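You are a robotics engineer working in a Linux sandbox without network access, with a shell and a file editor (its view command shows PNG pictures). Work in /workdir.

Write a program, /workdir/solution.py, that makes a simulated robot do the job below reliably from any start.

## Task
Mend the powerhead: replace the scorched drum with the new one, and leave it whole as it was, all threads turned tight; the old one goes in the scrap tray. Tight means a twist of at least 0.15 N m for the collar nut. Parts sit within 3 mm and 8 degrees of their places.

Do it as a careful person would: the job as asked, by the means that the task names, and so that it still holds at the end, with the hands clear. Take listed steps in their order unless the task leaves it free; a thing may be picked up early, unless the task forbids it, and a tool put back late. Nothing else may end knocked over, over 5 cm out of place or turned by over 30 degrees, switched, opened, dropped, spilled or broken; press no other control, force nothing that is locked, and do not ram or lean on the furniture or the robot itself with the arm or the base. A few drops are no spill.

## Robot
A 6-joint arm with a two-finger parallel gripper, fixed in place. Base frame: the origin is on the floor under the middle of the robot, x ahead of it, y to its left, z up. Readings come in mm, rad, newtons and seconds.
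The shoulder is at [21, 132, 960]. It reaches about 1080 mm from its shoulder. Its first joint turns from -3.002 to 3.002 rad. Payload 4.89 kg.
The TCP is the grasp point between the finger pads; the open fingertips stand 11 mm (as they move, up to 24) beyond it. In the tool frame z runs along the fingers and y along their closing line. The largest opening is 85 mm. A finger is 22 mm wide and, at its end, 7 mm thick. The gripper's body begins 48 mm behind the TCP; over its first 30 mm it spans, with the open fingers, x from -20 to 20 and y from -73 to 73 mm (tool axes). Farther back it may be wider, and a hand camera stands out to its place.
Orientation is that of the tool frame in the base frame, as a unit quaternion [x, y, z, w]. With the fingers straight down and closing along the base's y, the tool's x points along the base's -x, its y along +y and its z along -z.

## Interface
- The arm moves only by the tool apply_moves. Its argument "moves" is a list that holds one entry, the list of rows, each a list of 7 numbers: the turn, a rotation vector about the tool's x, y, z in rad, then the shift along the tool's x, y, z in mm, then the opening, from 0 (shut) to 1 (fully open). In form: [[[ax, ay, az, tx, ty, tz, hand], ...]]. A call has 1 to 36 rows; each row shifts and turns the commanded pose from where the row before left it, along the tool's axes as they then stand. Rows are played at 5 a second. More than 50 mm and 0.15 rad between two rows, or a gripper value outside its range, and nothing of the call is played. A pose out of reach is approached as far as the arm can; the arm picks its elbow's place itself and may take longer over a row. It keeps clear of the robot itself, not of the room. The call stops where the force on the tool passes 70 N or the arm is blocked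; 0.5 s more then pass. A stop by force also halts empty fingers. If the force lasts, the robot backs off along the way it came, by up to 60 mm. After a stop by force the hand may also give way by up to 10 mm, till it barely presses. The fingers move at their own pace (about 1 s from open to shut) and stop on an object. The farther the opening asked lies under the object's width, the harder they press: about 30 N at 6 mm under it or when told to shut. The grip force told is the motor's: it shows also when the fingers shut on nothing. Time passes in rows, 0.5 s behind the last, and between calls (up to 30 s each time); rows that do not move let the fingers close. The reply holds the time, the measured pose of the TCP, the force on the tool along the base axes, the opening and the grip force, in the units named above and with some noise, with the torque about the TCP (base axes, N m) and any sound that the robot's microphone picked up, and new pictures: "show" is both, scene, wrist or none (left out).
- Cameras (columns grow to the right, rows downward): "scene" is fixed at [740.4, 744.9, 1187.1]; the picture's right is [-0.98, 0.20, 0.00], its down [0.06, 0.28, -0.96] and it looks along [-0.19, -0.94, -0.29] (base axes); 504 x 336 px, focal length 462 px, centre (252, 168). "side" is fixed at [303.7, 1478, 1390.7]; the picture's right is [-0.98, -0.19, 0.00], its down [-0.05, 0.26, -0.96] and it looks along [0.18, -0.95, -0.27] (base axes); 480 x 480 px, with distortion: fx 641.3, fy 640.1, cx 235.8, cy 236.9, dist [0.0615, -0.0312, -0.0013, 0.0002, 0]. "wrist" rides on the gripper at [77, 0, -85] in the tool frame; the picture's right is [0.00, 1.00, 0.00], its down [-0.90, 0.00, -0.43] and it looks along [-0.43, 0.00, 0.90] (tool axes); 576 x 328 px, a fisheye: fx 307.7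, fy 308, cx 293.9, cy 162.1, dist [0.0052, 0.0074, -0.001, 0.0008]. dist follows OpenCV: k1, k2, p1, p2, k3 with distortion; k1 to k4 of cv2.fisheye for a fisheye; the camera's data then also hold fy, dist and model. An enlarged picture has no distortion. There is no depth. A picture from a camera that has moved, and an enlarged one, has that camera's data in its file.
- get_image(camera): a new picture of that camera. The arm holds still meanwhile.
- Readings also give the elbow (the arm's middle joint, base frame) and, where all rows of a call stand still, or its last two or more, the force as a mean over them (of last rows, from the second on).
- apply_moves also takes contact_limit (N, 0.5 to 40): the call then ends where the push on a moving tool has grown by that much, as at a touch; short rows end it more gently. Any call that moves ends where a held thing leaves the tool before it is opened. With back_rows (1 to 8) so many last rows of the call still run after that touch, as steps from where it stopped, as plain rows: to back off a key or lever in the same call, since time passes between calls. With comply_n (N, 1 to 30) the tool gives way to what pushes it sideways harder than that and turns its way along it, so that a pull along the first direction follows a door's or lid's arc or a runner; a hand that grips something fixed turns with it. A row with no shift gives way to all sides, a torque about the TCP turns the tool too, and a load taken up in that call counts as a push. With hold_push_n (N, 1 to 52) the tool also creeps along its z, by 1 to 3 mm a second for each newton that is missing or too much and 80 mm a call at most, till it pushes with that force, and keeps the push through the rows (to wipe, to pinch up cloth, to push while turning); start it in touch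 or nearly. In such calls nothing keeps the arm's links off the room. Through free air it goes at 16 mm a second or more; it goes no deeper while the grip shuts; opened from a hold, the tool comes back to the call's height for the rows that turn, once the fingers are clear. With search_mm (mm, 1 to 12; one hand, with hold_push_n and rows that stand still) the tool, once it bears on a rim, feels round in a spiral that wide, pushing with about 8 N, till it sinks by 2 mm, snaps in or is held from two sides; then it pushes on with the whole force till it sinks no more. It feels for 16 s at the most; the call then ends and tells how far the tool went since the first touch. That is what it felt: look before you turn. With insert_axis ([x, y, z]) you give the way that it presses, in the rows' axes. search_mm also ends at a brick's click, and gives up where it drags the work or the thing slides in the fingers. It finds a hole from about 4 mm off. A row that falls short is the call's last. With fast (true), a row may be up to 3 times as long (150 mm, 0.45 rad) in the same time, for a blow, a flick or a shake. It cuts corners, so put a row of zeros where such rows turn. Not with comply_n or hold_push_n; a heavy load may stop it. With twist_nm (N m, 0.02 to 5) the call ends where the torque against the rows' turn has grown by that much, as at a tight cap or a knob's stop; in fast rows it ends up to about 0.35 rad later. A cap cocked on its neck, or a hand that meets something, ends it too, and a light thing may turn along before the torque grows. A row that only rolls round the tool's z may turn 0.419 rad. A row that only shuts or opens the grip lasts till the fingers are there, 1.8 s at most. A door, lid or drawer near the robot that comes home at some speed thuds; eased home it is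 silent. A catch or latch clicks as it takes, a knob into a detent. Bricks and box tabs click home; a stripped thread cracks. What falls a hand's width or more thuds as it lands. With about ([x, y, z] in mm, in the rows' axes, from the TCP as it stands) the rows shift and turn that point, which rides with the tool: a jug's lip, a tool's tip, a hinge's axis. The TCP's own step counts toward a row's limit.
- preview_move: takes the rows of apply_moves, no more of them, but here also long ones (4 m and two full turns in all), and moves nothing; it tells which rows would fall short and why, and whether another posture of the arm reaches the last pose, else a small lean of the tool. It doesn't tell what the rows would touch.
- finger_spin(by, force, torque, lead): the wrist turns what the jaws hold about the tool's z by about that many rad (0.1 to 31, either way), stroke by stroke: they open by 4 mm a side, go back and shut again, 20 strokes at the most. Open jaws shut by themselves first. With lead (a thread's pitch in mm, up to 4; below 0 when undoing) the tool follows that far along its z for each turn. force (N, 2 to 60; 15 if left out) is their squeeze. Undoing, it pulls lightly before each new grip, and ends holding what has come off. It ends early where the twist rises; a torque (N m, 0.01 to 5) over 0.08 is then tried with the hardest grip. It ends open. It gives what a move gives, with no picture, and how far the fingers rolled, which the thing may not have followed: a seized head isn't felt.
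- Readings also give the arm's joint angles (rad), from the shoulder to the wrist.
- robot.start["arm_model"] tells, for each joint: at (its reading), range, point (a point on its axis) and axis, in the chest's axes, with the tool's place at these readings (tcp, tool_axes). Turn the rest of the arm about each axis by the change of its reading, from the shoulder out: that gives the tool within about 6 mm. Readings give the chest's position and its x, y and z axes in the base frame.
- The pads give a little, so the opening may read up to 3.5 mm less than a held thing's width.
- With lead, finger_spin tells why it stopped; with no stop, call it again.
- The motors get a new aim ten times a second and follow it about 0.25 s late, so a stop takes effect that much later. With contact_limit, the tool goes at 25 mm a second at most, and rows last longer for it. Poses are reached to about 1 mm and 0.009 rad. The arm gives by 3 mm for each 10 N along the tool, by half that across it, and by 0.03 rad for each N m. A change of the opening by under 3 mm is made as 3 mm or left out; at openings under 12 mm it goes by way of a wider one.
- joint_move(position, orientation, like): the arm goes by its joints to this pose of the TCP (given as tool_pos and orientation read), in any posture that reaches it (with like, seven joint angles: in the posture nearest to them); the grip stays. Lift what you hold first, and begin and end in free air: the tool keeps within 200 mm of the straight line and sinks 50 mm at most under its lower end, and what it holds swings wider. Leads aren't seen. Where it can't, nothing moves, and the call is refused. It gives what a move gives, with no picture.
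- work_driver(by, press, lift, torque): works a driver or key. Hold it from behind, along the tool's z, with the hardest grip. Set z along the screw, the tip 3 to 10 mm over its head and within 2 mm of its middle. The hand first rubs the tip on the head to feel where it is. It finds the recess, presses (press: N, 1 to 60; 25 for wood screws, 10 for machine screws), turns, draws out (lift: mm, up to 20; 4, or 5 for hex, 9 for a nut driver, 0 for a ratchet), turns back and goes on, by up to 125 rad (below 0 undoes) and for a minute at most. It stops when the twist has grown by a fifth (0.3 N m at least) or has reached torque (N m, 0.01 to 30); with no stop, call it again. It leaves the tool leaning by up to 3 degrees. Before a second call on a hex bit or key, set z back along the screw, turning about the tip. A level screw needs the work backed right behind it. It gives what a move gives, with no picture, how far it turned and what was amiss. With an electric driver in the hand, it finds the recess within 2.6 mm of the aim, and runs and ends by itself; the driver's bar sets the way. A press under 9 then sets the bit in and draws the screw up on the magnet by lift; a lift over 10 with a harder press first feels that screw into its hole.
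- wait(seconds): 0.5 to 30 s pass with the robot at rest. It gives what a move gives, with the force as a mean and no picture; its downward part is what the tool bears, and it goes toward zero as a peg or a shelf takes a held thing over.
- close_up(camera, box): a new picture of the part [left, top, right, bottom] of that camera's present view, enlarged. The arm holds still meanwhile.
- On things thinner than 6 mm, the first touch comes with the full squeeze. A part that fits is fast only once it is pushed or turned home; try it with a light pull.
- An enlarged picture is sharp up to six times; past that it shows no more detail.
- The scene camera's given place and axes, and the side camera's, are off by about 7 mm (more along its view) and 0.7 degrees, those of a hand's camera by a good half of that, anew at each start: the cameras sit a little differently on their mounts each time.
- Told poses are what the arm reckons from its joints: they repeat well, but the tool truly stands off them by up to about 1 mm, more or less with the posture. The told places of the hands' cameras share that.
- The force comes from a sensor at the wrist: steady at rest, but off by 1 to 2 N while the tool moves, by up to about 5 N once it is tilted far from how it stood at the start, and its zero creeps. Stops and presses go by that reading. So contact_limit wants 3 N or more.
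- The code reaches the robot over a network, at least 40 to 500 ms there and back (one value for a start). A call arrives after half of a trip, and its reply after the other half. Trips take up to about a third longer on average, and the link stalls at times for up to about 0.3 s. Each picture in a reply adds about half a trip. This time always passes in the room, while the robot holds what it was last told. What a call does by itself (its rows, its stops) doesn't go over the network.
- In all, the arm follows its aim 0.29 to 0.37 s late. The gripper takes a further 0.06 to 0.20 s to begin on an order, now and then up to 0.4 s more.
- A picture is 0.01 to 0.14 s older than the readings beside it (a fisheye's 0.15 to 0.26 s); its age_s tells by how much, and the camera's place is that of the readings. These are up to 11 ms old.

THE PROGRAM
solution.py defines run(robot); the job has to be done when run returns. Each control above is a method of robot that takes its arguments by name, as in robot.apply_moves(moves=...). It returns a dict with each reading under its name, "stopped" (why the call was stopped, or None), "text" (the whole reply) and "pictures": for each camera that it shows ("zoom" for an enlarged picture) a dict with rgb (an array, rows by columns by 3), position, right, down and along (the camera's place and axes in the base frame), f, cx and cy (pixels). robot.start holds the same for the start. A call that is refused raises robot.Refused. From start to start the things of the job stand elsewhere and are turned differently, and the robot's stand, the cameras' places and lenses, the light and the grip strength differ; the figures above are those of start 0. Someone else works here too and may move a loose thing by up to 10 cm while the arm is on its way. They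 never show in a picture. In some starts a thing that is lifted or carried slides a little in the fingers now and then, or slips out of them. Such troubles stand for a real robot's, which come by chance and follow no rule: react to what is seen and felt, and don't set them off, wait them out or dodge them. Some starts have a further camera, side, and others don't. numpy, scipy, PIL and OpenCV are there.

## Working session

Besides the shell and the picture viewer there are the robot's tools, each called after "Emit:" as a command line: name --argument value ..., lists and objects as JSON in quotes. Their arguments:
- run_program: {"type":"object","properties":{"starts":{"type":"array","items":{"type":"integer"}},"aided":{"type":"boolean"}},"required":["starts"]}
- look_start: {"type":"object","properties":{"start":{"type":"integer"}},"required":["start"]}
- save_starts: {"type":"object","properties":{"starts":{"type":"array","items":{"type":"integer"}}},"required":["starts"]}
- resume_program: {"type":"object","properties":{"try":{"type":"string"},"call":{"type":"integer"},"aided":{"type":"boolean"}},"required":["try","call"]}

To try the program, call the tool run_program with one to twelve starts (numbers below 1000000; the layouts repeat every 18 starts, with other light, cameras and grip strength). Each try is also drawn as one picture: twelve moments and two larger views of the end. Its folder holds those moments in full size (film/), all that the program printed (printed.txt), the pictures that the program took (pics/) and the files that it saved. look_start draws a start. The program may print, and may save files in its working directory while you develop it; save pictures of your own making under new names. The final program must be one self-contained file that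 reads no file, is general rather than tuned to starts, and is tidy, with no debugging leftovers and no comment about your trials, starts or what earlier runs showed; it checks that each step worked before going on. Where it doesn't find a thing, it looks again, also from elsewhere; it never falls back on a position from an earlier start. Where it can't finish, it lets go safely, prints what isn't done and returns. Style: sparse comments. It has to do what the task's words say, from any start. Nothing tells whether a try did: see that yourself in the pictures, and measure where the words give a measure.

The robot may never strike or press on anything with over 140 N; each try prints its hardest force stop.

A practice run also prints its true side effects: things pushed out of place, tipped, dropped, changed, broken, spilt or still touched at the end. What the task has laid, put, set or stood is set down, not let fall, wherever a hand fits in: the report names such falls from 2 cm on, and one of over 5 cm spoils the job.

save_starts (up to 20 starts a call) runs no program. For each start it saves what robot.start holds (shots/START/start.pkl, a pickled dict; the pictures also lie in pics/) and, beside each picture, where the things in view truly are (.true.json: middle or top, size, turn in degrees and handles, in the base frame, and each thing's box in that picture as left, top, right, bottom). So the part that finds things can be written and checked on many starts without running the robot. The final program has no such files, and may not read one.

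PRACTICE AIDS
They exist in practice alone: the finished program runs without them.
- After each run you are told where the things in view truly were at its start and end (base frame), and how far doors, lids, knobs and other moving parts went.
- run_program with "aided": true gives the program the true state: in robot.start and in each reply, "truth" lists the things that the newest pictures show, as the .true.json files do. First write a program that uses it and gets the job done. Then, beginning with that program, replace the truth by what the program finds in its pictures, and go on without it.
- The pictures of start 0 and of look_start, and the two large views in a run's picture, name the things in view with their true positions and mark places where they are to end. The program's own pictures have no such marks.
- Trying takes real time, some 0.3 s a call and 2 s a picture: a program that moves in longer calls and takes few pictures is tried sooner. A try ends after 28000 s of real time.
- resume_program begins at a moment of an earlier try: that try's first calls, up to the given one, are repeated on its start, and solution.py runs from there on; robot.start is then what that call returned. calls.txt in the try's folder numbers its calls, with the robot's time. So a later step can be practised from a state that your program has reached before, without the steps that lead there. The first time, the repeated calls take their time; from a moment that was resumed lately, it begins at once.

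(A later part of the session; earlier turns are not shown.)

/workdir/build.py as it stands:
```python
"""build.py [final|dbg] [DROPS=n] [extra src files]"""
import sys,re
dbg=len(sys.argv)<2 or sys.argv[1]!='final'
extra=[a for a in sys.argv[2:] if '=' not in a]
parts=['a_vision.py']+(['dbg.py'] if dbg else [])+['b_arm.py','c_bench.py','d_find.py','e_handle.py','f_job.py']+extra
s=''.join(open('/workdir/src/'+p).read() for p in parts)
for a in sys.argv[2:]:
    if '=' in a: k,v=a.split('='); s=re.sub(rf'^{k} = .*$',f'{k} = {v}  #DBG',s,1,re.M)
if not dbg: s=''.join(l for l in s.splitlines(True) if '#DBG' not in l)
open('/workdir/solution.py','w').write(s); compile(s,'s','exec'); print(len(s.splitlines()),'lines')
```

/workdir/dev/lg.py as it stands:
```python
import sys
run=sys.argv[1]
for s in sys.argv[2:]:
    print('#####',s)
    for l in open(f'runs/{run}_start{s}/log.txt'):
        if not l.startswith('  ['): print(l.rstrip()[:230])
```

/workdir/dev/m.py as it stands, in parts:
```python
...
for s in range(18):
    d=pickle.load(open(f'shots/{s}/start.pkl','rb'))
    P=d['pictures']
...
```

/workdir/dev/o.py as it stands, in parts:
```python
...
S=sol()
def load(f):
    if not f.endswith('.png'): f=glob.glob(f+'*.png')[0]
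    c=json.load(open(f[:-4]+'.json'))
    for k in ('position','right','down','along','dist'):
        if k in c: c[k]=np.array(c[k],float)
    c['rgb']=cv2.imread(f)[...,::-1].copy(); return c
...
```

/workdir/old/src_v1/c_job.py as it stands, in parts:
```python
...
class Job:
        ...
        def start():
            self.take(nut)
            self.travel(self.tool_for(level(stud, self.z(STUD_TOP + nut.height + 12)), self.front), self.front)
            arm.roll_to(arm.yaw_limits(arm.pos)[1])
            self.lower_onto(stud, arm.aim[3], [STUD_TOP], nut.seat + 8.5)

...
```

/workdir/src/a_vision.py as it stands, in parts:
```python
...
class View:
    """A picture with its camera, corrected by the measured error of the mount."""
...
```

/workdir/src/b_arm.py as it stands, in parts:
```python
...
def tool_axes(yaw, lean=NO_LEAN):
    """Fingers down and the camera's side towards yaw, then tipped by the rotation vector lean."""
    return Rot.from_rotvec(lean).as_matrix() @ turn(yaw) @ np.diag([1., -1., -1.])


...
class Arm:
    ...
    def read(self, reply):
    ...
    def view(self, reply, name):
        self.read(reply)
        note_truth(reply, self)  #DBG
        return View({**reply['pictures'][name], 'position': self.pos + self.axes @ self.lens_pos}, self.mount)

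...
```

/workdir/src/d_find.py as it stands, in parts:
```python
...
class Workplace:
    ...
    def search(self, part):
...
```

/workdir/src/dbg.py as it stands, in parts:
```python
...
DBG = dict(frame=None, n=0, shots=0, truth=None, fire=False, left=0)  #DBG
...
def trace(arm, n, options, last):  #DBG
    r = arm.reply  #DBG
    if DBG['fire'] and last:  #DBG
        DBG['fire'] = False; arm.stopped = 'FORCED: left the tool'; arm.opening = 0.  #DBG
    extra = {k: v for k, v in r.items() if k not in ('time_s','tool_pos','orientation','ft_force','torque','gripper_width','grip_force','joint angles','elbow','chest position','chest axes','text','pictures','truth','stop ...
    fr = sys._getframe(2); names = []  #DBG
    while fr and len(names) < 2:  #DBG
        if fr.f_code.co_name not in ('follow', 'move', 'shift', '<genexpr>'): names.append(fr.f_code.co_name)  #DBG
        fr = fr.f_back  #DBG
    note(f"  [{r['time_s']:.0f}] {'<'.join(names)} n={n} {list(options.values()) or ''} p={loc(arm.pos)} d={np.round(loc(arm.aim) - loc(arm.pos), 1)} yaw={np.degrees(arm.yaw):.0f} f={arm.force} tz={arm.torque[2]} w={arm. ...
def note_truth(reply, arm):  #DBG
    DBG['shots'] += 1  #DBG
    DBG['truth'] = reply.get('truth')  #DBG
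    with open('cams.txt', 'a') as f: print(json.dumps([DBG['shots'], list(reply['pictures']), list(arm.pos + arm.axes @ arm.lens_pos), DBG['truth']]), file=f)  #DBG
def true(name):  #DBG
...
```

```bash
cd /workdir && head -12 runs/011_start9/calls.txt | cut -c1-250; cat runs/011_start9/pics/012_zoom.json; ls dev; sed -n 1,12p runs/011_start9/log.txt | cut -c1-200; grep -n "def picture" -A22 old/src_v1/b_arm.py
```

```text
1 2.8 s apply_moves
2 2.9 s get_image
3 8.7 s apply_moves
4 10.6 s apply_moves
5 12.9 s apply_moves
6 14.0 s apply_moves
7 15.9 s apply_moves
8 17.0 s apply_moves
9 18.9 s apply_moves
10 19.0 s close_up
11 22.5 s apply_moves
12 22.6 s close_up
{"position": [636.0, -361.8, 1000.2], "right": [0.7092, 0.705, 0.0008], "down": [0.6358, -0.64, 0.4315], "along": [0.3047, -0.3056, -0.9021], "f": 684.7, "cx": 286.1, "cy": 241.9, "age_s": 0.205}a.png
b.png
cal0.py
e1.py
e2.py
e3.py
e4.py
e5.py
e6.py
e7.py
lg.py
lib0.py
m.py
mont.py
o.py
scenes0.png
scenes1.png
t1.py
t2.py
t3.py
t4.py
tools.py
top.txt
v0.py
  [2.8] move<find_powerhead<mend n=10  p=[ 618.5 -410.5 1124.9] aim=[ 618.38 -410.61 1124.9 ] yaw=143.6 f=[ 0.11 -0.33  0.4 ] tz=-0.01 w=85.2  
overview #0: [ 679.99 -425.37  866.  ] yaw=-135.1 s=0.67 
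  [8.7] move<feel_height<mend n=3  p=[ 679.6 -425.  1124.7] aim=[ 679.99 -425.37 1124.9 ] yaw=134.8 f=[-0.7 -0.2 -0.6] tz=-0.01 w=17.6  
  [10.6] move<feel_height<mend n=6  p=[ 680.4 -424.6  915.7] aim=[ 679.99 -425.37  916.  ] yaw=134.9 f=[-0.8 -0.1  0.1] tz=-0.01 w=17.6  
  [12.9] move<feel_height<mend n=14 {'contact_limit': 4.0} p=[ 680.2 -424.7  889.9] aim=[ 679.99 -425.37  861.  ] yaw=134.9 f=[ 0.2 -0.7  0.8] tz=0.01 w=17.6 stopped in row 9: the force on the tool ch
  [14.0] move<shift<feel_height n=2  p=[ 679.8 -424.7  893. ] aim=[ 680.2 -424.7  892.9] yaw=134.9 f=[-0.4 -0.9  0. ] tz=-0.01 w=17.6  
  [15.9] move<shift<feel_height n=6 {'contact_limit': 3.0} p=[ 680.2 -424.8  889.9] aim=[ 680.2 -424.7  886.9] yaw=134.9 f=[ 0.2 -0.3  0.1] tz=0.0 w=17.6 stopped in row 6: the force on the tool change
  [17.0] move<shift<calibrate n=2  p=[ 679.9 -424.6  916.1] aim=[ 680.2 -424.8  915.9] yaw=134.9 f=[-0.5 -0.2 -0.6] tz=-0.01 w=17.6  
  [18.9] move<calibrate<mend n=3  p=[ 689.7 -415.5  915.8] aim=[ 689.77 -415.63  915.84] yaw=134.8 f=[-0.52 -0.29 -0.02] tz=0.0 w=85.2  
  [22.5] move<calibrate<mend n=14  p=[ 658.  -448.2  915.6] aim=[ 657.88 -447.38  915.84] yaw=44.7 f=[-0.17 -0.02  0.13] tz=-0.02 w=85.2  
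  [26.1] move<calibrate<mend n=14  p=[ 657.9 -448.   999.6] aim=[ 657.88 -447.38  999.84] yaw=135.0 f=[-0.4  -0.29 -0.4 ] tz=-0.01 w=85.2  
  [29.7] move<calibrate<mend n=14  p=[ 657.7 -447.9  915.6] aim=[ 657.88 -447.38  915.84] yaw=225.2 f=[-0.42 -0.48  0.5 ] tz=0.0 w=85.2  
136:    def picture(self):
137-        return View(self.robot.get_image(camera='wrist')['pictures']['wrist'], self.mount)
138-
139-    def close_up(self, point, radius):
140-        right, down, along = self.lens_axes @ self.axes.T
141-        eye = View({**self.lens, 'position': self.pos + self.axes @ self.lens_pos,
142-                    'right': right, 'down': down, 'along': along}, self.mount)
143-        size = np.array(self.lens['rgb'].shape[1::-1])
144-        half = max(radius * self.lens['f'] / np.linalg.norm(point - eye.pos), 45)
145-        middle = np.clip(eye.pixel(point), 12, size - 12)
146-        sides = np.minimum(half, np.minimum(middle, size - middle))
147-        box = [int(x) for x in (*(middle - sides), *(middle + sides))]
148-        reply = self.robot.close_up(camera='wrist', box=box)
149-        note_truth(reply)  #DBG
150-        return View(reply['pictures']['zoom'], self.mount)
151-
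```

```bash
cd /workdir && cat > /tmp/t4.py <<'E'
import sys,re; sys.path.insert(0,'dev')
from o import *
np.set_printoptions(suppress=True,precision=2,linewidth=200)
for s in (9,0,4):
    run=f'runs/011_start{s}'
    calls=[l.split() for l in open(run+'/calls.txt')]
    moves=[l for l in open(run+'/log.txt') if l.startswith('  [')]
    P={}
    for l in moves:
        t=l[3:l.index(']')]; P[t]=(np.array(re.search(r' p=\[(.*?)\]',l).group(1).split(),float),float(re.search(r'yaw=(\S+)',l).group(1)))
    st=pickle.load(open(f'shots/{s}/start.pkl','rb')); w=st['pictures']['wrist']
    A=S.Rot.from_quat(st['orientation']).as_matrix()
    print('start',s,'lens',(w['position']-np.array(st['tool_pos']))@A, 'world',w['position']-np.array(st['tool_pos'])-A@[77,0,-85])
    LA=S.View(w).axes@A
    out=[]
    for f in sorted(glob.glob(run+'/pics/*.json'))[3:]:
        k=int(os.path.basename(f)[:3]); c=json.load(open(f))
        if 'scene' in f: continue
        j=k-2
        while calls[j][3]!='apply_moves': j-=1
        if calls[j][1] not in P: continue
        p,y=P[calls[j][1]]
        out.append([k,y,*(np.array(c['position'])-p-S.tool_axes(np.radians(y))@[77,0,-85])])
    out=np.array(out); print(out[:8]); print(out[:,2:].mean(0),out[:,2:].std(0))
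E
python3 /tmp/t4.py
```

```text
start 9 lens [ 76.7  -0.8 -84.6] world [ 0.3 -0.8 -0.4]Traceback (most recent call last):
  File "/tmp/t4.py", line 20, in <module>
    while calls[j][3]!='apply_moves': j-=1
          ~~~~~^^^
IndexError: list index out of range
```

```bash
cd /workdir && sed -i "s/calls\[j\]\[3\]!='apply_moves'/calls[j][-1]!='apply_moves'/; s/calls=\[l.split() for l in open(run+'\/calls.txt')\]/calls=[l.split()[:4] for l in open(run+'\/calls.txt') if l[0].isdigit()]/" /tmp/t4.py && python3 /tmp/t4.py; ls runs/011_start9/pics | head -20 | tr '\n' ' '; sed -n 1,30p runs/011_start9/calls.txt | tr '\n' ';'
```

```text
start 9 lens [ 76.7  -0.8 -84.6] world [ 0.3 -0.8 -0.4]
000_scene.json 000_scene.png 000_side.json 000_side.png 000_wrist.json 000_wrist.png 002_wrist.json 002_wrist.png 012_zoom.json 012_zoom.png 015_zoom.json 015_zoom.png 017_zoom.json 017_zoom.png 020_zoom.json 020_zoom.png 022_zoom.json 022_zoom.png 025_zoom.json 025_zoom.png 1 2.8 s apply_moves;2 2.9 s get_image;3 8.7 s apply_moves;4 10.6 s apply_moves;5 12.9 s apply_moves;6 14.0 s apply_moves;7 15.9 s apply_moves;8 17.0 s apply_moves;9 18.9 s apply_moves;10 19.0 s close_up;11 22.5 s apply_moves;12 22.6 s close_up;13 26.1 s apply_moves;14 26.2 s close_up;15 29.7 s apply_moves;16 29.8 s close_up;17 33.3 s apply_moves;18 33.4 s close_up;19 37.9 s apply_moves;20 38.0 s close_up;21 39.2 s apply_moves;22 40.7 s apply_moves;23 41.6 s apply_moves;24 43.3 s apply_moves;25 43.3 s close_up;26 44.9 s apply_moves;27 46.8 s apply_moves;28 55.1 s apply_moves;29 62.8 s apply_moves;30 70.3 s apply_moves;Traceback (most recent call last):
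  File "/tmp/t4.py", line 20, in <module>
    while calls[j][-1]!='apply_moves': j-=1
          ~~~~~^^^
IndexError: list index out of range
```

```bash
cd /workdir && python3 - <<'E'
s=open('/tmp/t4.py').read()
s=s.replace("for f in sorted(glob.glob(run+'/pics/*.json'))[3:]:","ims=[i for i,c in enumerate(calls) if c[-1] in('get_image','close_up')]\n    for f,j in zip([f for f in sorted(glob.glob(run+'/pics/*.json')) if '/000_' not in f],ims):").replace("        j=k-2\n","")
open('/tmp/t4.py','w').write(s)
E
python3 /tmp/t4.py
```

```text
start 9 lens [ 76.7  -0.8 -84.6] world [ 0.3 -0.8 -0.4]
[[   2.    143.6     0.08   -1.09   -0.8 ]
 [  12.    134.8     0.56   -0.94   -0.6 ]
 [  15.     44.7     0.17   -0.66   -0.5 ]
 [  17.    135.     -0.05   -0.45   -0.7 ]
 [  20.    225.2     0.86   -1.26   -0.7 ]
 [  22.    135.     -0.05   -0.85   -0.3 ]
 [  25.    135.1   477.74 -510.79   -0.6 ]
 [  31.    134.6   476.55 -509.87   -0.6 ]]
[ 465.66 -440.33   -0.54] [384.47 223.39   0.27]
start 0 lens [ 76.    0.6 -84.3] world [ 1.   0.6 -0.7]
[[   2.    157.7     0.54    0.38   -0.7 ]
 [  12.    134.9     0.95    0.16   -0.4 ]
 [  15.     45.2     0.24    0.36   -0.5 ]
 [  17.    135.1     0.84    0.55   -0.6 ]
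 [  20.    224.5     1.12    0.47    0.  ]
 [  22.    134.9     0.85   -0.24   -0.1 ]
 [  25.    134.9   406.41 -295.47   -0.2 ]
 [  31.    134.8   404.81 -294.79   -0.8 ]]
[ 390.29 -266.32   -0.45] [328.37 161.95   0.29]
start 4 lens [ 76.3   -0.25 -84.7 ] world [ 0.7  -0.25 -0.3 ]
[[   2.    147.2     0.52   -1.11   -0.1 ]
 [  12.    134.7     0.76   -0.43   -0.4 ]
 [  15.     44.6     0.37   -0.97   -0.4 ]
 [  18.    134.5    -0.03   -0.92   -0.5 ]
 [  20.    224.7     0.43   -0.24   -0.4 ]
 [  23.    134.9     0.65   -0.14   -0.8 ]
 [  25.    135.    512.01 -473.5    -0.6 ]
 [  32.    134.5   512.82 -474.56    0.1 ]]
[ 479.68 -436.49   -0.53] [339.43 188.57   0.8 ]
```

```bash
cd /workdir && python3 - <<'E'
s=open('src/b_arm.py').read()
s=s.replace("""        self.read(reply)
        note_truth""","""        note_truth""")
open('src/b_arm.py','w').write(s)
s=open('src/dbg.py').read()
s=s.replace("list(arm.pos + arm.axes @ arm.lens_pos), DBG['truth']])","list(arm.pos + arm.axes @ arm.lens_pos), DBG['truth'], list(arm.pos), arm.axes.tolist(), [list(map(float, p[k])) for p in reply['pictures'].values() for k in ('position', 'right', 'down', 'along')], 'wrist' in reply['pictures']])")
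open('src/dbg.py','w').write(s)
E
python3 build.py
```

```text
1494 lines
```

Emit:
run_program --starts '[0,3]' --aided true

```text
start 0: the program ran to its end; ended at 709 s after 334 calls; force stops 0; side effects: none; picture: runs/015_start0/film.png
truly, at the start (base frame, mm): new drum middle [746.0, -3.0, 734.0], turned 161.0 degrees; clutch cover middle [586.0, -241.0, 846.0], turned -135.0 degrees; collar nut middle [564.0, -263.0, 859.0], turned -135.0 degrees; collar nut middle [530.0, -297.0, 859.0], turned -135.0 degrees; scorched drum middle [619.0, -209.0, 821.0], turned -135.0 degrees; scrap tray top [841.0, -113.0, 724.0], turned -135.0 degrees
truly, at the end (base frame, mm): new drum middle [619.0, -209.0, 821.0], turned 165.0 degrees; clutch cover middle [586.0, -242.0, 846.0], turned -135.0 degrees; collar nut middle [564.0, -263.0, 859.0], turned -45.0 degrees; collar nut middle [530.0, -297.0, 859.0], turned -53.0 degrees; scorched drum middle [839.0, -115.0, 738.0], turned -135.0 degrees; scrap tray top [841.0, -113.0, 724.0], turned -135.0 degrees; scrap tray middle [841.0, -113.0, 734.0], turned -135.0 degrees; clutch leaflet middle [730.0, -444.0, 853.0], turned -129.0 degrees
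Done: the new drum is fitted, both nuts are tight, and the scorched drum is in the tray.

start 3: the program ran to its end; ended at 747 s after 336 calls; force stops 0; side effects: none; picture: runs/015_start3/film.png
truly, at the start (base frame, mm): new drum middle [699.0, -153.0, 734.0], turned 22.0 degrees; rim sprocket middle [619.0, -350.0, 829.0], turned -135.0 degrees; clutch cover middle [586.0, -382.0, 846.0], turned -135.0 degrees; collar nut middle [564.0, -404.0, 859.0], turned -135.0 degrees; collar nut middle [531.0, -438.0, 859.0], turned -135.0 degrees; scorched drum middle [619.0, -350.0, 821.0], turned -135.0 degrees; scrap tray top [834.0, -217.0, 724.0], turned -52.0 degrees
truly, at the end (base frame, mm): new drum middle [619.0, -350.0, 821.0], turned 44.0 degrees; rim sprocket middle [619.0, -350.0, 829.0], turned -136.0 degrees; clutch cover middle [586.0, -383.0, 846.0], turned -135.0 degrees; collar nut middle [564.0, -404.0, 859.0], turned -58.0 degrees; collar nut middle [531.0, -438.0, 859.0], turned -63.0 degrees; scorched drum middle [833.0, -216.0, 738.0], turned -135.0 degrees; scrap tray top [834.0, -217.0, 724.0], turned -52.0 degrees; scrap tray middle [834.0, -217.0, 734.0], turned -52.0 degrees; clutch leaflet middle [723.0, -516.0, 853.0], turned -134.0 degrees
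Done: the new drum is fitted, both nuts are tight, and the scorched drum is in the tray.
```

```bash
cd /workdir && python3 dev/lg.py 015 3 | cut -c1-170; cat > /tmp/t5.py <<'E'
import json,numpy as np
np.set_printoptions(suppress=True,precision=2,linewidth=200)
from scipy.spatial.transform import Rotation as R
for s in (0,3):
    D=[];A=[]
    for l in open(f'runs/015_start{s}/cams.txt'):
        n,_,cam,_,pos,ax,(p,r,d,a),w=json.loads(l)
        ax=np.array(ax); D.append(np.array(p)-pos-ax@[77,0,-85])
        if w: A.append(np.array([r,d,a])@ax)
    D=np.array(D); print(D.mean(0),D.std(0),np.abs(D-D.mean(0)).max(0))
    print(np.array([R.from_matrix(a.T@A[0]).as_rotvec() for a in A]).std(0)*1000,'mrad')
E
python3 /tmp/t5.py
```

```text
##### 3
===== find the powerhead, the tray and the new drum
overview #1: [ 613.7 -360.5  862. ] yaw=-135.3 s=0.69
calib [-1.91  0.28 -3.49] [-0.28  0.17  0.2 ] 14 rms 0.11135930340848128 [0.92 0.92 0.93 0.72 0.61 0.92 0.9  0.67 0.67 0.91 0.85 0.74 0.75 0.72]
calib [-1.87  0.4  -3.45] [-0.32  0.19  0.23] 14 rms 0.10787008237824469 [0.93 0.92 0.91 0.72 0.63 0.92 0.9  0.66 0.67 0.92 0.87 0.74 0.77 0.72]
calib [-1.95  0.47 -3.42] [-0.34  0.16  0.29] 14 rms 0.10673641388854922 [0.93 0.93 0.91 0.72 0.64 0.92 0.91 0.67 0.67 0.91 0.87 0.74 0.76 0.73]
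frame [ 618.7  -350.03  719.85] 224.7857301702145 [array([ 14. ,  -0.1, 146. ]), array([-32.8,   0. , 132. ]), array([ 77.,  -0., 145.]), array([125.,   0., 145.])]
board #12: [280.2 -15.4  10. ] yaw=225.0 s=0.75
tray 11364.0 #12: [-246.    55.1   28. ] yaw=307.7 s=0.64
new drum #12: [-192.8  -81.6   27.5] yaw=6.5 s=0.47
===== undo the outer collar nut
spot collar nut #13: [125.    0.2 145. ] yaw=-135.5 s=0.77 T[ 76.8  -0.2 139.2] y-135 t0 z[852.0, 865.0] T[124.2   0.7 139.2] y-135 t0 z[852.0, 865.0]
hold [-0.5  -0.25 14.25] 18.7
gripped collar nut #14: [124.9   0.3 145. ] yaw=-134.9 s=0.59 T[ 76.8  -0.2 139.2] y-135 t0 z[852.0, 865.0] T[124.2   0.7 139.2] y-135 t0 z[852.0, 865.0]
hold [-0.61 -0.15 14.25] 18.7
set down collar nut off by -0.8
===== undo the inner collar nut
spot collar nut #15: [ 76.6   0.2 145. ] yaw=-135.1 s=0.78 T[ 76.8  -0.2 139.2] y-135 t0 z[852.0, 865.0] T[404.4 -33.7   6.2] y164 t0 z[720.0, 733.0]
hold [ 0.2   0.14 14.95] 18.7
gripped collar nut #16: [ 76.7  -0.  145. ] yaw=-134.8 s=0.61 T[ 76.8  -0.2 139.2] y-135 t0 z[852.0, 865.0] T[404.4 -33.7   6.2] y164 t0 z[720.0, 733.0]
hold [ 0.37  0.04 14.95] 18.7
set down collar nut off by 1.7
===== take off the cover
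spot clutch cover #17: [ 13.8   0.  146. ] yaw=-135.1 s=0.87 T[ 45.7  -0.3 126.2] y-135 t0 z[826.0, 866.0]
hold [-14.08   0.19  11.37] 25.8
gripped clutch cover #18: [ 13.6   0.1 146. ] yaw=-135.2 s=0.71 T[ 45.7  -0.3 126.2] y-135 t0 z[826.0, 866.0]
hold [-14.23   0.09  11.37] 25.8
set down clutch cover off by -0.7
===== take off the retaining collar
spot retaining collar #22: [  0.   -1.1 128. ] yaw=-135.2 s=0.62 T[ -0.2   0.2 122.2] y-135 t0 z[837.0, 848.0]
hold [-0.03 -0.24 18.35] 18.0
gripped retaining collar #23: [  0.7  -0.3 128. ] yaw=-135.2 s=0.45 T[ -0.2   0.2 122.2] y-135 t0 z[837.0, 848.0]
hold [-0.82 -0.91 18.34] 18.0
set down retaining collar off by 0.5
===== take off the cup washer
spot cup washer #24: [ -0.2  -0.4 120.4] yaw=-135.2 s=0.54 T[ -0.2   0.2 118.2] y-135 t0 z[835.0, 841.0]
hold [ 0.31  0.4  18.85] 29.9
gripped cup washer #25: [  0.4  -0.7 120.4] yaw=-135.2 s=0.51 T[ -0.2   0.2 118.2] y-135 t0 z[834.0, 841.0]
hold [ 0.66 -0.25 18.85] 29.9
set down cup washer off by 0.7
===== take off the rim sprocket
spot rim sprocket #26: [  0.2  -0.1 113. ] yaw=-131.0 s=0.69 T[ -0.2   0.2 109.2] y-135 t0 z[824.0, 833.0]
hold [ 0.17  0.22 14.95] 36.0
gripped rim sprocket #27: [  0.6   0.2 113. ] yaw=-135.4 s=0.60 T[  0.5  -0.5 109.2] y-135 t0 z[824.0, 833.0]
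hold [-0.01 -0.17 14.95] 36.0
set down rim sprocket off by -0.6
===== put the scorched drum in the tray
spot scorched drum #28: [ -0.1  -0.7 114. ] yaw=-134.9 s=0.62 T[ -0.2   0.2 101.2] y-135 t0 z[807.0, 834.0]
hold [ 0.03  0.2  15.65] 20.7
gripped scorched drum #29: [  0.3  -0.6 114. ] yaw=-135.3 s=0.49 T[ -0.2   0.2 101.2] y-135 t0 z[807.0, 834.0]
hold [-0.05 -0.17 15.65] 20.7
tray 4184.0 #30: [-246.3   55.3   28. ] yaw=307.7 s=0.54 T[-246.5   57.3   14.2] y-52 t0 z[720.0, 748.0]
set down scorched drum off by 2.3
tray 7200.0 #31: [-245.5   54.9   28. ] yaw=307.7 s=0.63 T[-246.5   57.3   14.2] y-52 t0 z[720.0, 748.0]
in tray #31: [-245.4   55.1   31.5] yaw=-133.3 s=0.62 T[-246.5   55.8   18.2] y-135 t0 z[724.0, 751.0]
===== fit the new drum
shaft #32: [  0.   -0.6 126.3] yaw=0.0 s=0.70
spot new drum #33: [-195.4  -84.3   27.5] yaw=20.9 s=0.57 T[-195.8  -83.3   14.2] y22 t0 z[720.0, 747.0]
hold [ 0.33 -0.14 15.65] 20.7
gripped new drum #34: [-195.6  -84.5   27.5] yaw=22.2 s=0.44 T[-195.1  -84.    14.2] y21 t0 z[720.0, 748.0]
hold [ 0.66 -0.07 15.65] 20.7
inhand new drum 0.45 #35: [  0.5  -0.7 159.9] yaw=44.8 s=0.40 T[ -0.2   0.2 146.2] y44 t0 z[852.0, 880.0]
SLID new drum -0.60 #35: [  0.3  -0.5 159.3] yaw=44.8 s=0.42 T[ -0.2   0.2 146.2] y44 t0 z[852.0, 880.0]
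lowered new drum short -0.2 xy [ -0.1   0.  -12.5] [-0.1 -0.1 -0.1]
fitted new drum 0.21 #36: [ -0.   -0.8 114. ] yaw=43.6 s=0.54 T[ -0.2   0.2 101.2] y44 t0 z[807.0, 834.0]
===== fit the rim sprocket
spot rim sprocket #37: [276.7   7.7  19. ] yaw=-139.4 s=0.75 T[276.9   8.3  14.2] y-139 t0 z[730.0, 739.0]
hold [ 0.27 -0.17 15.25] 36.0
gripped rim sprocket #38: [276.5   7.6  19. ] yaw=-139.3 s=0.64 T[276.9   8.3  14.2] y-139 t0 z[730.0, 739.0]
hold [ 0.32  0.05 15.25] 36.0
inhand rim sprocket 0.13 #39: [ -0.   -0.5 149.4] yaw=-136.5 s=0.58 T[ -0.2   0.2 145.2] y-136 t0 z[860.0, 869.0]
lowered rim sprocket short 0.5 xy [ -0.1   0.  -12.8] [-0.5 -0.1  0.5]
fitted rim sprocket 0.23 #40: [ -0.1  -0.3 113. ] yaw=-139.4 s=0.68 T[ -0.2   0.2 109.2] y-136 t0 z[824.0, 833.0]
===== fit the cup washer
spot cup washer #41: [334.4  11.2  15.5] yaw=-135.8 s=0.59 T[334.2  10.6  13.2] y-135 t0 z[730.0, 736.0]
hold [ 0.23  0.26 19.35] 29.9
gripped cup washer #42: [334.6  11.3  15.5] yaw=-135.8 s=0.55 T[334.9  11.3  13.2] y-135 t0 z[730.0, 736.0]
hold [ 0.19  0.04 19.35] 29.9
inhand cup washer 0.45 #43: [  0.5  -0.7 146. ] yaw=-135.2 s=0.50 T[  0.5  -0.5 144.2] y-135 t0 z[860.0, 867.0]
lowered cup washer short -0.3 xy [ 0.   0.2 -6.2] [0.1 0.  0.6]
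fitted cup washer 0.67 #44: [  0.   -1.2 120.4] yaw=-135.2 s=0.52 T[ -0.9  -0.5 118.2] y-135 t0 z[835.0, 841.0]
===== push on the retaining collar
spot retaining collar #45: [335.3 -41.2  21. ] yaw=-135.3 s=0.69 T[334.4 -40.3  15.2] y-135 t0 z[730.0, 741.0]
hold [ 0.5  -0.51 17.65] 18.0
gripped retaining collar #46: [335.2 -41.2  21. ] yaw=-135.3 s=0.48 T[334.4 -40.3  16.2] y-135 t0 z[730.0, 741.0]
hold [ 0.47 -0.48 17.65] 18.0
inhand retaining collar 0.69 #47: [ -0.8  -1.1 150.8] yaw=-134.8 s=0.47 T[ -0.9  -0.5 145.2] y-134 t1 z[860.0, 871.0]
SLID retaining collar 0.60 #47: [ -0.7  -1.5 151.4] yaw=-134.8 s=0.47 T[ -0.9  -0.5 145.2] y-134 t1 z[860.0, 871.0]
lowered retaining collar short 0.2 xy [-0.2  0.4  1.9] [-5.   3.9 22. ]
fitted retaining collar 0.56 #48: [  0.1  -0.  128. ] yaw=-135.3 s=0.67 T[ -0.2   0.2 123.2] y-135 t0 z[838.0, 849.0]
===== fit the cover
spot clutch cover #49: [517.8  26.9  40. ] yaw=-135.2 s=0.87 T[549.1  27.   20.2] y-135 t0 z[720.0, 760.0]
hold [-13.99  -0.65  11.53] 25.8
gripped clutch cover #50: [517.7  26.1  40. ] yaw=-135.2 s=0.71 T[549.8  26.3  20.2] y-135 t0 z[720.0, 760.0]
hold [-14.13   0.07  11.54] 25.8
inhand clutch cover 0.96 #51: [ 13.5   1.2 198.6] yaw=-135.2 s=0.68 T[ 45.7   1.1 178.2] y-135 t1 z[877.0, 919.0]
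SLID clutch cover 0.60 #51: [ 14.2   1.2 199.2] yaw=-135.2 s=0.68 T[ 45.7   1.1 178.2] y-135 t1 z[877.0, 919.0]
lowered clutch cover short 0.8 xy [-0.1  0.1  0.8] [ 0.3  0.  -2. ]
fitted clutch cover 0.37 #52: [ 14.    0.3 146. ] yaw=-135.3 s=0.86 T[ 46.4   0.4 126.2] y-135 t0 z[826.0, 866.0]
===== tighten the inner collar nut
spot collar nut #53: [405.5  28.4  13. ] yaw=-136.2 s=0.79 T[405.5  28.6   6.2] y164 t0 z[720.0, 733.0] T[404.4 -33.7   6.2] y164 t0 z[720.0, 733.0]
hold [-0.31  0.13 13.95] 18.7
gripped collar nut #54: [405.7  28.3  13. ] yaw=-136.4 s=0.59 T[405.5  28.6   7.2] y164 t0 z[720.0, 733.0] T[404.4 -33.7   6.2] y164 t0 z[720.0, 733.0]
hold [-0.18 -0.06 13.95] 18.7
inhand collar nut 0.80 #55: [ 76.4  -1.1 170.9] yaw=21.7 s=0.45 T[ 76.8  -1.6 165.2] y-38 t1 z[878.0, 891.0] T[404.4 -33.7   6.2] y164 t0 z[720.0, 733.0]
SLID collar nut -0.20 #55: [ 77.3  -1.4 170.7] yaw=21.7 s=0.44 T[ 76.8  -1.6 165.2] y-38 t1 z[878.0, 891.0] T[404.4 -33.7   6.2] y164 t0 z[720.0, 733.0]
lowered collar nut short -0.3 xy [0.3 0.  7.9] [-0.6  0.3  0.1]
fitted collar nut 0.35 #56: [ 77.    0.3 145. ] yaw=1.8 s=0.70 T[ 76.8  -0.2 139.2] y-58 t0 z[852.0, 865.0] T[404.4 -33.7   6.2] y164 t0 z[720.0, 733.0]
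===== tighten the outer collar nut
spot collar nut #57: [405.3 -34.7  13. ] yaw=-136.0 s=0.74 T[ 76.8  -0.2 139.2] y-58 t0 z[852.0, 865.0] T[404.4 -33.7   6.2] y164 t0 z[720.0, 733.0]
hold [ 0.23 -0.04 14.45] 18.7
gripped collar nut #58: [405.3 -34.5  13. ] yaw=-135.9 s=0.60 T[ 76.8  -0.2 139.2] y-58 t0 z[852.0, 865.0] T[405.8 -33.6   7.2] y164 t0 z[720.0, 733.0]
hold [ 0.12 -0.09 14.45] 18.7
inhand collar nut 0.84 #59: [123.9   0.3 170.8] yaw=17.5 s=0.45 T[ 76.8  -0.2 139.2] y-58 t0 z[852.0, 865.0] T[124.9  -0.  164.2] y-43 t0 z[878.0, 891.0]
SLID collar nut -0.60 #59: [124.8  -0.3 170.2] yaw=17.5 s=0.45 T[ 76.8  -0.2 139.2] y-58 t0 z[852.0, 865.0] T[124.9  -0.  164.2] y-43 t0 z[878.0, 891.0]
lowered collar nut short -0.8 xy [-0.1  0.1  7.4] [ 0.1 -0.6  0. ]
fitted collar nut 0.38 #60: [124.8   0.3 145. ] yaw=-2.8 s=0.72 T[ 76.8  -0.2 139.2] y-58 t0 z[852.0, 865.0] T[124.2   0.7 139.2] y-63 t0 z[852.0, 865.0]
===== check the scrap tray
tray 6792.0 #61: [-245.8   55.3   28. ] yaw=307.6 s=0.67 T[-246.5   57.3   14.2] y-52 t0 z[720.0, 748.0]
in tray #61: [-246.    54.9   31.5] yaw=-133.6 s=0.66 T[-246.5   55.8   18.2] y-135 t0 z[724.0, 751.0]
[ 0.65  0.38 -0.43] [0.19 0.21 0.17] [0.49 0.51 0.43]
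[0.62 0.8  0.74] mrad
[ 0.39  0.63 -0.45] [0.19 0.2  0.17] [0.45 0.46 0.41]
[0.78 1.02 0.57] mrad
```

```bash
cd /workdir && for s in 0 3; do awk '/===== take off the retaining/,/===== take off the cup/' runs/015_start$s/log.txt | grep -A4 "gripped" | cut -c1-220;  awk '/===== push on the ret/,/===== fit the cover/' runs/015_start$s/log.txt | tail -12 | cut -c1-220; done; awk '/===== tighten the inner/,/===== tighten the outer/' runs/015_start0/log.txt | tail -24 | cut -c1-200
```

```text
gripped retaining collar #23: [  0.2  -0.3 128. ] yaw=-135.0 s=0.48 T[  0.3   0.8 122.2] y-135 t0 z[837.0, 848.0]
hold [-0.58  0.03 18.27] 18.1
  [265] lift_out<pick n=3 [32.0] p=[  0.1  -0.6 160.6] d=[-0.2  0.  -0.4] yaw=135 f=[ 0.3 -0.3  0.1] tz=-0.04 w=18.1  {'heard': 'pop'}
  [270] travel<set_down n=21  p=[335.5 -41.7  51.8] d=[-0.2  0.2 -0.5] yaw=135 f=[ 0.14 -0.12  0.09] tz=-0.02 w=18.1  
  [272] set_down<park n=7 [4.0] p=[335.5 -41.6  39.6] d=[-0.2  0.1 -5.3] yaw=135 f=[-0.2 -0.2  1. ] tz=-0.02 w=18.1 stopped in row 7: the force on the tool changed  
  [447] travel<bring_over n=21  p=[  1.    0.1 169.8] d=[-0.7  0.4 -0.8] yaw=135 f=[-0.01 -0.31  0.37] tz=-0.02 w=18.1  
inhand retaining collar 0.62 #50: [  0.8   0.2 152.1] yaw=-135.5 s=0.44 T[  1.    0.1 147.2] y-135 t0 z[861.0, 872.0]
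SLID retaining collar -0.60 #50: [  0.5   0.  151.5] yaw=-135.5 s=0.47 T[  1.    0.1 147.2] y-135 t0 z[861.0, 872.0]
  [449] lower_onto<step n=3 [6.0] p=[  1.2   0.5 158.4] d=[-0.7 -0.5 -0.8] yaw=135 f=[-0.2  0.   0.2] tz=-0.03 w=18.1  
  [450] settle<lower_onto n=1  p=[  0.1  -0.1 157.4] d=[0.4 0.1 0.2] yaw=135 f=[ 0.2 -0.3  0.7] tz=-0.02 w=18.1  
  [450] settle<lower_onto n=1  p=[  0.3   0.1 157.8] d=[ 0.2 -0.1 -0.2] yaw=135 f=[ 0.2 -0.2  0.3] tz=-0.01 w=18.1  
  [453] lower_onto<step n=11 [25.0] p=[  0.2   0.5 146.1] d=[ 0.3 -0.5 -9.3] yaw=135 f=[-1.7  2.1 20.5] tz=-0.01 w=18.1  
lowered retaining collar short -0.2 xy [-0.3  0.6  1.5] [-1.7  2.1 20.5]
  [456] fingers<withdraw n=2  p=[  0.2   0.5 146.4] d=[ 0.   0.  -0.3] yaw=135 f=[0.28 0.03 0.69] tz=-0.02 w=30.0  
  [457] withdraw<check_seated n=3  p=[  1.1  -0.9 164.5] d=[-0.9  1.3  9.6] yaw=135 f=[ 0.07  0.13 -0.23] tz=-0.03 w=30.0  
fitted retaining collar 0.53 #51: [  0.4   0.3 128. ] yaw=-135.4 s=0.76 T[  0.3   0.8 123.2] y-136 t0 z[838.0, 849.0]
===== fit the cover
gripped retaining collar #23: [  0.7  -0.3 128. ] yaw=-135.2 s=0.45 T[ -0.2   0.2 122.2] y-135 t0 z[837.0, 848.0]
hold [-0.82 -0.91 18.34] 18.0
  [272] lift_out<pick n=3 [32.0] p=[ -0.1  -0.9 161.3] d=[ 0.1 -0.2 -1.1] yaw=135 f=[ 0.1 -0.1 -0.6] tz=0.0 w=18.0  {'heard': 'pop'}
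  [277] travel<set_down n=21  p=[334.8 -41.7  52.4] d=[-0.4  0.6 -1. ] yaw=135 f=[-0.25 -0.29 -0.19] tz=0.01 w=18.0  
  [279] set_down<park n=7 [4.0] p=[335.  -41.6  40. ] d=[-0.6  0.5 -5.6] yaw=135 f=[ 0.3 -0.2  0.1] tz=0.03 w=18.0 stopped in row 7: the force on the tool changed  
  [462] settle<lower_onto n=1  p=[  0.2  -0.8 156.5] d=[-0.3  0.7 -0.1] yaw=135 f=[-0.5  0.  -0.1] tz=0.03 w=18.0  
  [463] settle<lower_onto n=1  p=[  0.1  -0.8 156.6] d=[-0.2  0.7 -0.2] yaw=135 f=[-0.4 -0.1 -0.1] tz=0.04 w=18.0  
  [464] settle<lower_onto n=1  p=[ -0.2   0.9 156.5] d=[ 0.1 -1.  -0.1] yaw=134 f=[-0.3 -0.1 -0.2] tz=0.01 w=18.0  
  [465] settle<lower_onto n=1  p=[  0.3  -0.7 155.8] d=[-0.4  0.6  0.6] yaw=135 f=[-0.4  0.3  0.1] tz=0.04 w=18.0  
  [466] settle<lower_onto n=1  p=[  0.3  -0.7 156.7] d=[-0.4  0.6 -0.3] yaw=135 f=[-0.5 -0.1 -0.2] tz=0.03 w=18.0  
  [467] settle<lower_onto n=1  p=[ -0.7   0.7 156.3] d=[ 0.6 -0.8  0.1] yaw=134 f=[-0.4 -0.1 -0.3] tz=0.01 w=18.0  
  [470] lower_onto<step n=11 [25.0] p=[ -0.3   0.3 145.3] d=[ 0.2 -0.4 -9.7] yaw=134 f=[-5.   3.9 22. ] tz=0.0 w=18.0  
lowered retaining collar short 0.2 xy [-0.2  0.4  1.9] [-5.   3.9 22. ]
  [472] fingers<withdraw n=2  p=[ -0.    0.3 146.6] d=[-0.3  0.  -1.3] yaw=134 f=[-0.27 -0.03  0.05] tz=0.0 w=29.6  
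  [473] withdraw<check_seated n=3  p=[ -0.    0.3 162.8] d=[-0.4 -0.1 10.5] yaw=134 f=[-0.19 -0.02 -0.13] tz=0.01 w=29.6  
fitted retaining collar 0.56 #48: [  0.1  -0.  128. ] yaw=-135.3 s=0.67 T[ -0.2   0.2 123.2] y-135 t0 z[838.0, 849.0]
===== fit the cover
  [518] step<again n=13 [0.12] p=[ 76.8   0.3 166.9] d=[ 0.6  0.5 -0.7] yaw=1 f=[-0.1 -0.8  2.7] tz=0.02 w=18.8  
  [526] step<again n=29 [0.12] p=[ 77.3   0.1 164.9] d=[0.1 0.7 0.6] yaw=1 f=[-3.7  0.6  0.6] tz=0.01 w=18.8  
  [533] step<again n=29 [0.12] p=[ 77.2   0.  163.7] d=[0.2 0.8 0.7] yaw=1 f=[-3.8  1.1  1. ] tz=0.0 w=18.8  
  [541] step<again n=29 [0.12] p=[ 76.8   0.5 162.8] d=[0.6 0.3 0.6] yaw=1 f=[-0.5 -0.4  2.7] tz=0.01 w=18.8  
  [548] step<again n=29 [0.12] p=[ 77.2   0.3 160.9] d=[0.2 0.5 1.8] yaw=1 f=[-3.6  0.3  0.5] tz=0.03 w=18.8  
  [556] step<again n=29 [0.12] p=[ 76.9   0.5 159.9] d=[0.5 0.3 1.6] yaw=1 f=[-0.8 -0.8 -0.1] tz=0.0 w=18.8  
  [565] step<again n=69 [0.12] p=[ 77.3   0.1 159.6] d=[0.1 0.7 0.7] yaw=188 f=[-4.2 -2.3  0.5] tz=0.0 w=18.8  
  [572] step<again n=69 [0.12] p=[ 77.    0.3 158.8] d=[0.4 0.5 1.5] yaw=1 f=[-3.7 -0.5 -0.1] tz=0.01 w=18.8  
  [580] step<again n=69 [0.12] p=[ 77.3  -0.  159.5] d=[ 0.1  0.8 -0.5] yaw=233 f=[-0.3 -0.3  0.4] tz=-0.17 w=18.8 stopped in row 30: the torque grew by the amount 
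  [582] tighten<step n=9  p=[ 76.4  -0.5 159.4] d=[ 0.9  0.5 -0.1] yaw=314 f=[ 0.2 -0.3  0.4] tz=-0.01 w=28.3  {'out of reach, approached as far as the arm can': 'row 6 (row 6: joint 6 at its end (1 i
  [584] tighten<step n=1  p=[ 77.   -0.6 159.5] d=[ 0.3  0.6 -0.2] yaw=311 f=[-2.3 -2.5  0.9] tz=-0.02 w=21.3  
  [584] tighten<step n=1  p=[ 77.    0.1 159.5] d=[ 0.3 -0.1 -0.2] yaw=307 f=[-1.5 -2.7  0.4] tz=-0.04 w=21.3  
  [585] tighten<step n=1  p=[ 76.9  -0.2 159.5] d=[ 0.4  0.2 -0.2] yaw=304 f=[-1.4 -2.4 -0.4] tz=-0.06 w=20.7  
  [586] tighten<step n=1  p=[ 77.   -0.3 159.5] d=[ 0.3  0.3 -0.2] yaw=300 f=[-0.4 -3.   0. ] tz=-0.13 w=19.9  
  [587] tighten<step n=1  p=[ 76.9  -0.4 159.6] d=[ 0.4  0.4 -0.3] yaw=297 f=[-0.5 -0.4 -0.2] tz=-0.17 w=19.6  
  [588] tighten<step n=1  p=[ 77.1  -0.1 159.6] d=[ 0.2  0.1 -0.3] yaw=294 f=[ 0.  -1.5 -0.2] tz=0.13 w=18.8  
  [589] tighten<step n=1  p=[ 77.   -0.2 159.5] d=[ 0.3  0.2 -0.2] yaw=291 f=[-0.2 -3.7  0.1] tz=0.2 w=19.2  
  [590] tighten<step n=1  p=[ 76.9  -0.2 159.5] d=[ 0.4  0.2 -0.2] yaw=287 f=[-0.8 -4.1  0. ] tz=0.26 w=19.2  
  [591] tighten<step n=1  p=[ 76.9  -0.2 159.5] d=[ 0.4  0.2 -0.2] yaw=284 f=[-0.6 -3.4  0. ] tz=0.33 w=19.2  
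  [592] fingers<withdraw n=2  p=[ 76.9  -0.2 159.5] d=[ 0.4  0.2 -0.2] yaw=283 f=[ 0.03 -0.68 -0.04] tz=-0.03 w=31.2  
  [594] withdraw<check_seated n=4  p=[ 75.8   0.  187.4] d=[ 1.3 -0.  -0.1] yaw=299 f=[ 0.06 -0.02 -0.08] tz=-0.04 w=31.2  
fitted collar nut 0.36 #59: [ 77.4  -0.1 145. ] yaw=16.1 s=0.67 T[ 77.4   0.1 139.2] y-45 t0 z[852.0, 865.0] T[406.2 -32.9   6.2] y164 t0 z[720.0, 733.0]
  [596] roll_to<step n=9  p=[ 76.4   0.4 187.3] d=[ 0.7 -0.4  0. ] yaw=112 f=[-0.4 -0.3  0.1] tz=-0.03 w=31.2  
===== tighten the outer collar nut
```

```bash
cd /workdir && grep -n " 45[0-9]\.[0-9] s" runs/015_start0/calls.txt; grep -n " 26[0-9]\.[0-9] s" runs/015_start0/calls.txt; cp solution.py /tmp/solution_v2a.py
cat > solution.py <<'E'
import numpy as np
def run(robot):
    def show(tag,r):
        print(tag, 'z',r['tool_pos'][2],'f',r.get('mean force',r['ft_force']),'w',r['gripper_width'],(r['stopped'] or '')[:40],r.get('heard',''))
    def mv(dz,n=1,hand=0.,rest=0,**k):
        r=robot.apply_moves(moves=[[[0,0,0,0,0,-dz/n,hand]]*n+[[0]*6+[hand]]*rest],**k); show(f'dz{dz} {k}',r); return r
    def truth():
        r=robot.get_image(camera='wrist')
        print('   ',[(t['name'],t.get('centre'),t.get('foot_top_z')) for t in r['truth'] if 'collar' in t['name'] and 'nut' not in t['name'] or 'washer' in t['name']])
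    show('start',robot.start); truth()
    for k in range(16):
        r=mv(1.5,rest=2)
        if r.get('heard'): break
    truth()
    for push in (12,22,32,45):
        print('--- push',push)
        mv(-12,n=12,contact_limit=4.)
        for k in range(22):
            r=mv(-1.5,rest=2)
            if r['mean force'][2]>push: break
        truth()
        for k in range(26):
            r=mv(1.5,rest=2)
            if r.get('heard') or r['tool_pos'][2]>720+150: break
        truth()
E
```

```text
227:227 450.4 s apply_moves
228:228 453.3 s apply_moves
229:229 455.7 s apply_moves
230:230 457.0 s apply_moves
231:231 457.0 s close_up
95:95 260.4 s apply_moves
96:96 261.3 s apply_moves
97:97 262.2 s apply_moves
98:98 263.7 s apply_moves
99:99 263.8 s close_up
100:100 265.2 s apply_moves
```

Emit:
resume_program --try "015_start0" --call 228 --aided true

```text
start 0: the program ran to its end; ended at 603 s after 121 calls; force stops 0; side effects: clutch side clip is still touched; picture: runs/016_start0/film.png
truly, at the start (base frame, mm): new drum middle [746.0, -3.0, 734.0], turned 161.0 degrees; clutch cover middle [586.0, -241.0, 846.0], turned -135.0 degrees; collar nut middle [564.0, -263.0, 859.0], turned -135.0 degrees; collar nut middle [530.0, -297.0, 859.0], turned -135.0 degrees; scorched drum middle [619.0, -209.0, 821.0], turned -135.0 degrees; scrap tray top [841.0, -113.0, 724.0], turned -135.0 degrees
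truly, at the end (base frame, mm): new drum middle [619.0, -209.0, 821.0], turned 165.0 degrees; rim sprocket middle [619.0, -209.0, 829.0], turned -134.0 degrees; cup washer middle [619.0, -209.0, 838.0], turned -135.0 degrees; clutch cover middle [248.0, -616.0, 740.0], turned -135.0 degrees; retaining collar middle [618.0, -209.0, 849.0], turned -135.0 degrees; collar nut middle [352.0, -516.0, 726.0], turned 164.0 degrees; collar nut middle [308.0, -472.0, 726.0], turned 164.0 degrees; scorched drum middle [839.0, -115.0, 738.0], turned -135.0 degrees; scrap tray top [841.0, -113.0, 724.0], turned -135.0 degrees; clutch leaflet middle [730.0, -444.0, 853.0], turned -129.0 degrees; scrap tray middle [841.0, -113.0, 734.0], turned -135.0 degrees; clutch parts board middle [410.0, -396.0, 729.0], turned -135.0 degrees
1.88, 16.5] w 18.1  
dz1.5 {} z 864.5 f [-0.26, 1.52, 14.01] w 18.1  
dz1.5 {} z 864.5 f [0.54, 0.79, 9.73] w 18.1  
dz1.5 {} z 864.6 f [1.06, 0.52, 7.28] w 18.1  
dz1.5 {} z 864.6 f [1.36, 0.29, 5.0] w 18.1  
dz1.5 {} z 864.7 f [0.17, 0.05, 1.2] w 18.1  
dz1.5 {} z 865.8 f [0.2, 0.08, 0.02] w 18.1  
dz1.5 {} z 867.7 f [-0.17, -0.11, -0.19] w 18.1  
dz1.5 {} z 868.8 f [-0.14, -0.1, -0.33] w 18.1  
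dz1.5 {} z 870.6 f [-0.14, 0.05, -0.41] w 18.1  
    [('cup washer', [619.0, -209.0, 838.0], [835.0, 841.0]), ('retaining collar', [618.0, -209.0, 850.0], [844.0, 855.0])]
--- push 45
dz-12 {'contact_limit': 4.0} z 864.7 f [-0.2, 0.0, 0.6] w 18.1 stopped in row 9: the force on the tool  
dz-1.5 {} z 864.6 f [-0.66, 0.35, 4.25] w 18.1  
dz-1.5 {} z 864.6 f [0.74, 0.35, 6.44] w 18.1  
dz-1.5 {} z 864.5 f [-1.44, 1.16, 9.3] w 18.1  
dz-1.5 {} z 864.5 f [-0.45, 1.43, 13.3] w 18.1  
dz-1.5 {} z 864.5 f [-0.89, 1.77, 15.64] w 18.1  
dz-1.5 {} z 864.4 f [-1.79, 2.41, 20.12] w 18.1  
dz-1.5 {} z 864.4 f [-2.31, 2.71, 22.46] w 18.1  
dz-1.5 {} z 864.4 f [-3.22, 3.34, 26.97] w 18.1  
dz-1.5 {} z 864.4 f [-3.69, 3.72, 29.29] w 18.1  
dz-1.5 {} z 864.4 f [-4.64, 4.34, 33.81] w 18.1  
dz-1.5 {} z 864.3 f [-5.11, 4.66, 36.08] w 18.1  
dz-1.5 {} z 864.3 f [-6.06, 5.26, 40.54] w 18.1  
dz-1.5 {} z 864.3 f [-6.56, 5.57, 42.79] w 18.1  
dz-1.5 {} z 864.3 f [-7.41, 6.14, 47.01] w 18.1  
    [('cup washer', [619.0, -209.0, 837.0], [834.0, 841.0]), ('retaining collar', [619.0, -209.0, 843.0], [837.0, 849.0])]
dz1.5 {} z 864.3 f [-6.6, 5.59, 42.95] w 18.1  
dz1.5 {} z 864.3 f [-6.08, 5.26, 40.73] w 18.1  
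dz1.5 {} z 864.3 f [-5.14, 4.68, 36.28] w 18.1  
dz1.5 {} z 864.3 f [-4.67, 4.3, 33.82] w 18.1  
dz1.5 {} z 864.4 f [-3.72, 3.69, 29.41] w 18.1  
dz1.5 {} z 864.4 f [-3.17, 3.32, 26.96] w 18.1  
dz1.5 {} z 864.4 f [-2.33, 2.74, 22.96] w 18.1  
dz1.5 {} z 864.4 f [-1.69, 2.31, 20.18] w 18.1  
dz1.5 {} z 864.4 f [-0.82, 1.78, 16.18] w 18.1  
dz1.5 {} z 864.5 f [-0.24, 1.46, 13.4] w 18.1  
dz1.5 {} z 864.5 f [0.25, 1.1, 11.09] w 18.1  
dz1.5 {} z 864.5 f [1.13, 0.36, 6.72] w 18.1  
dz1.5 {} z 864.5 f [1.49, 0.22, 4.46] w 18.1  
dz1.5 {} z 864.6 f [2.46, -0.18, 0.29] w 18.1  
dz1.5 {} z 865.5 f [0.21, 0.01, -0.11] w 18.1  
dz1.5 {} z 867.4 f [0.09, -0.4, -0.21] w 18.1  
dz1.5 {} z 868.5 f [-0.06, -0.39, -0.11] w 18.1  
dz1.5 {} z 870.7 f [0.07, 0.02, -0.39] w 18.1  
    [('cup washer', [619.0, -209.0, 838.0], [835.0, 841.0]), ('retaining collar', [618.0, -209.0, 849.0], [844.0, 855.0])]
```

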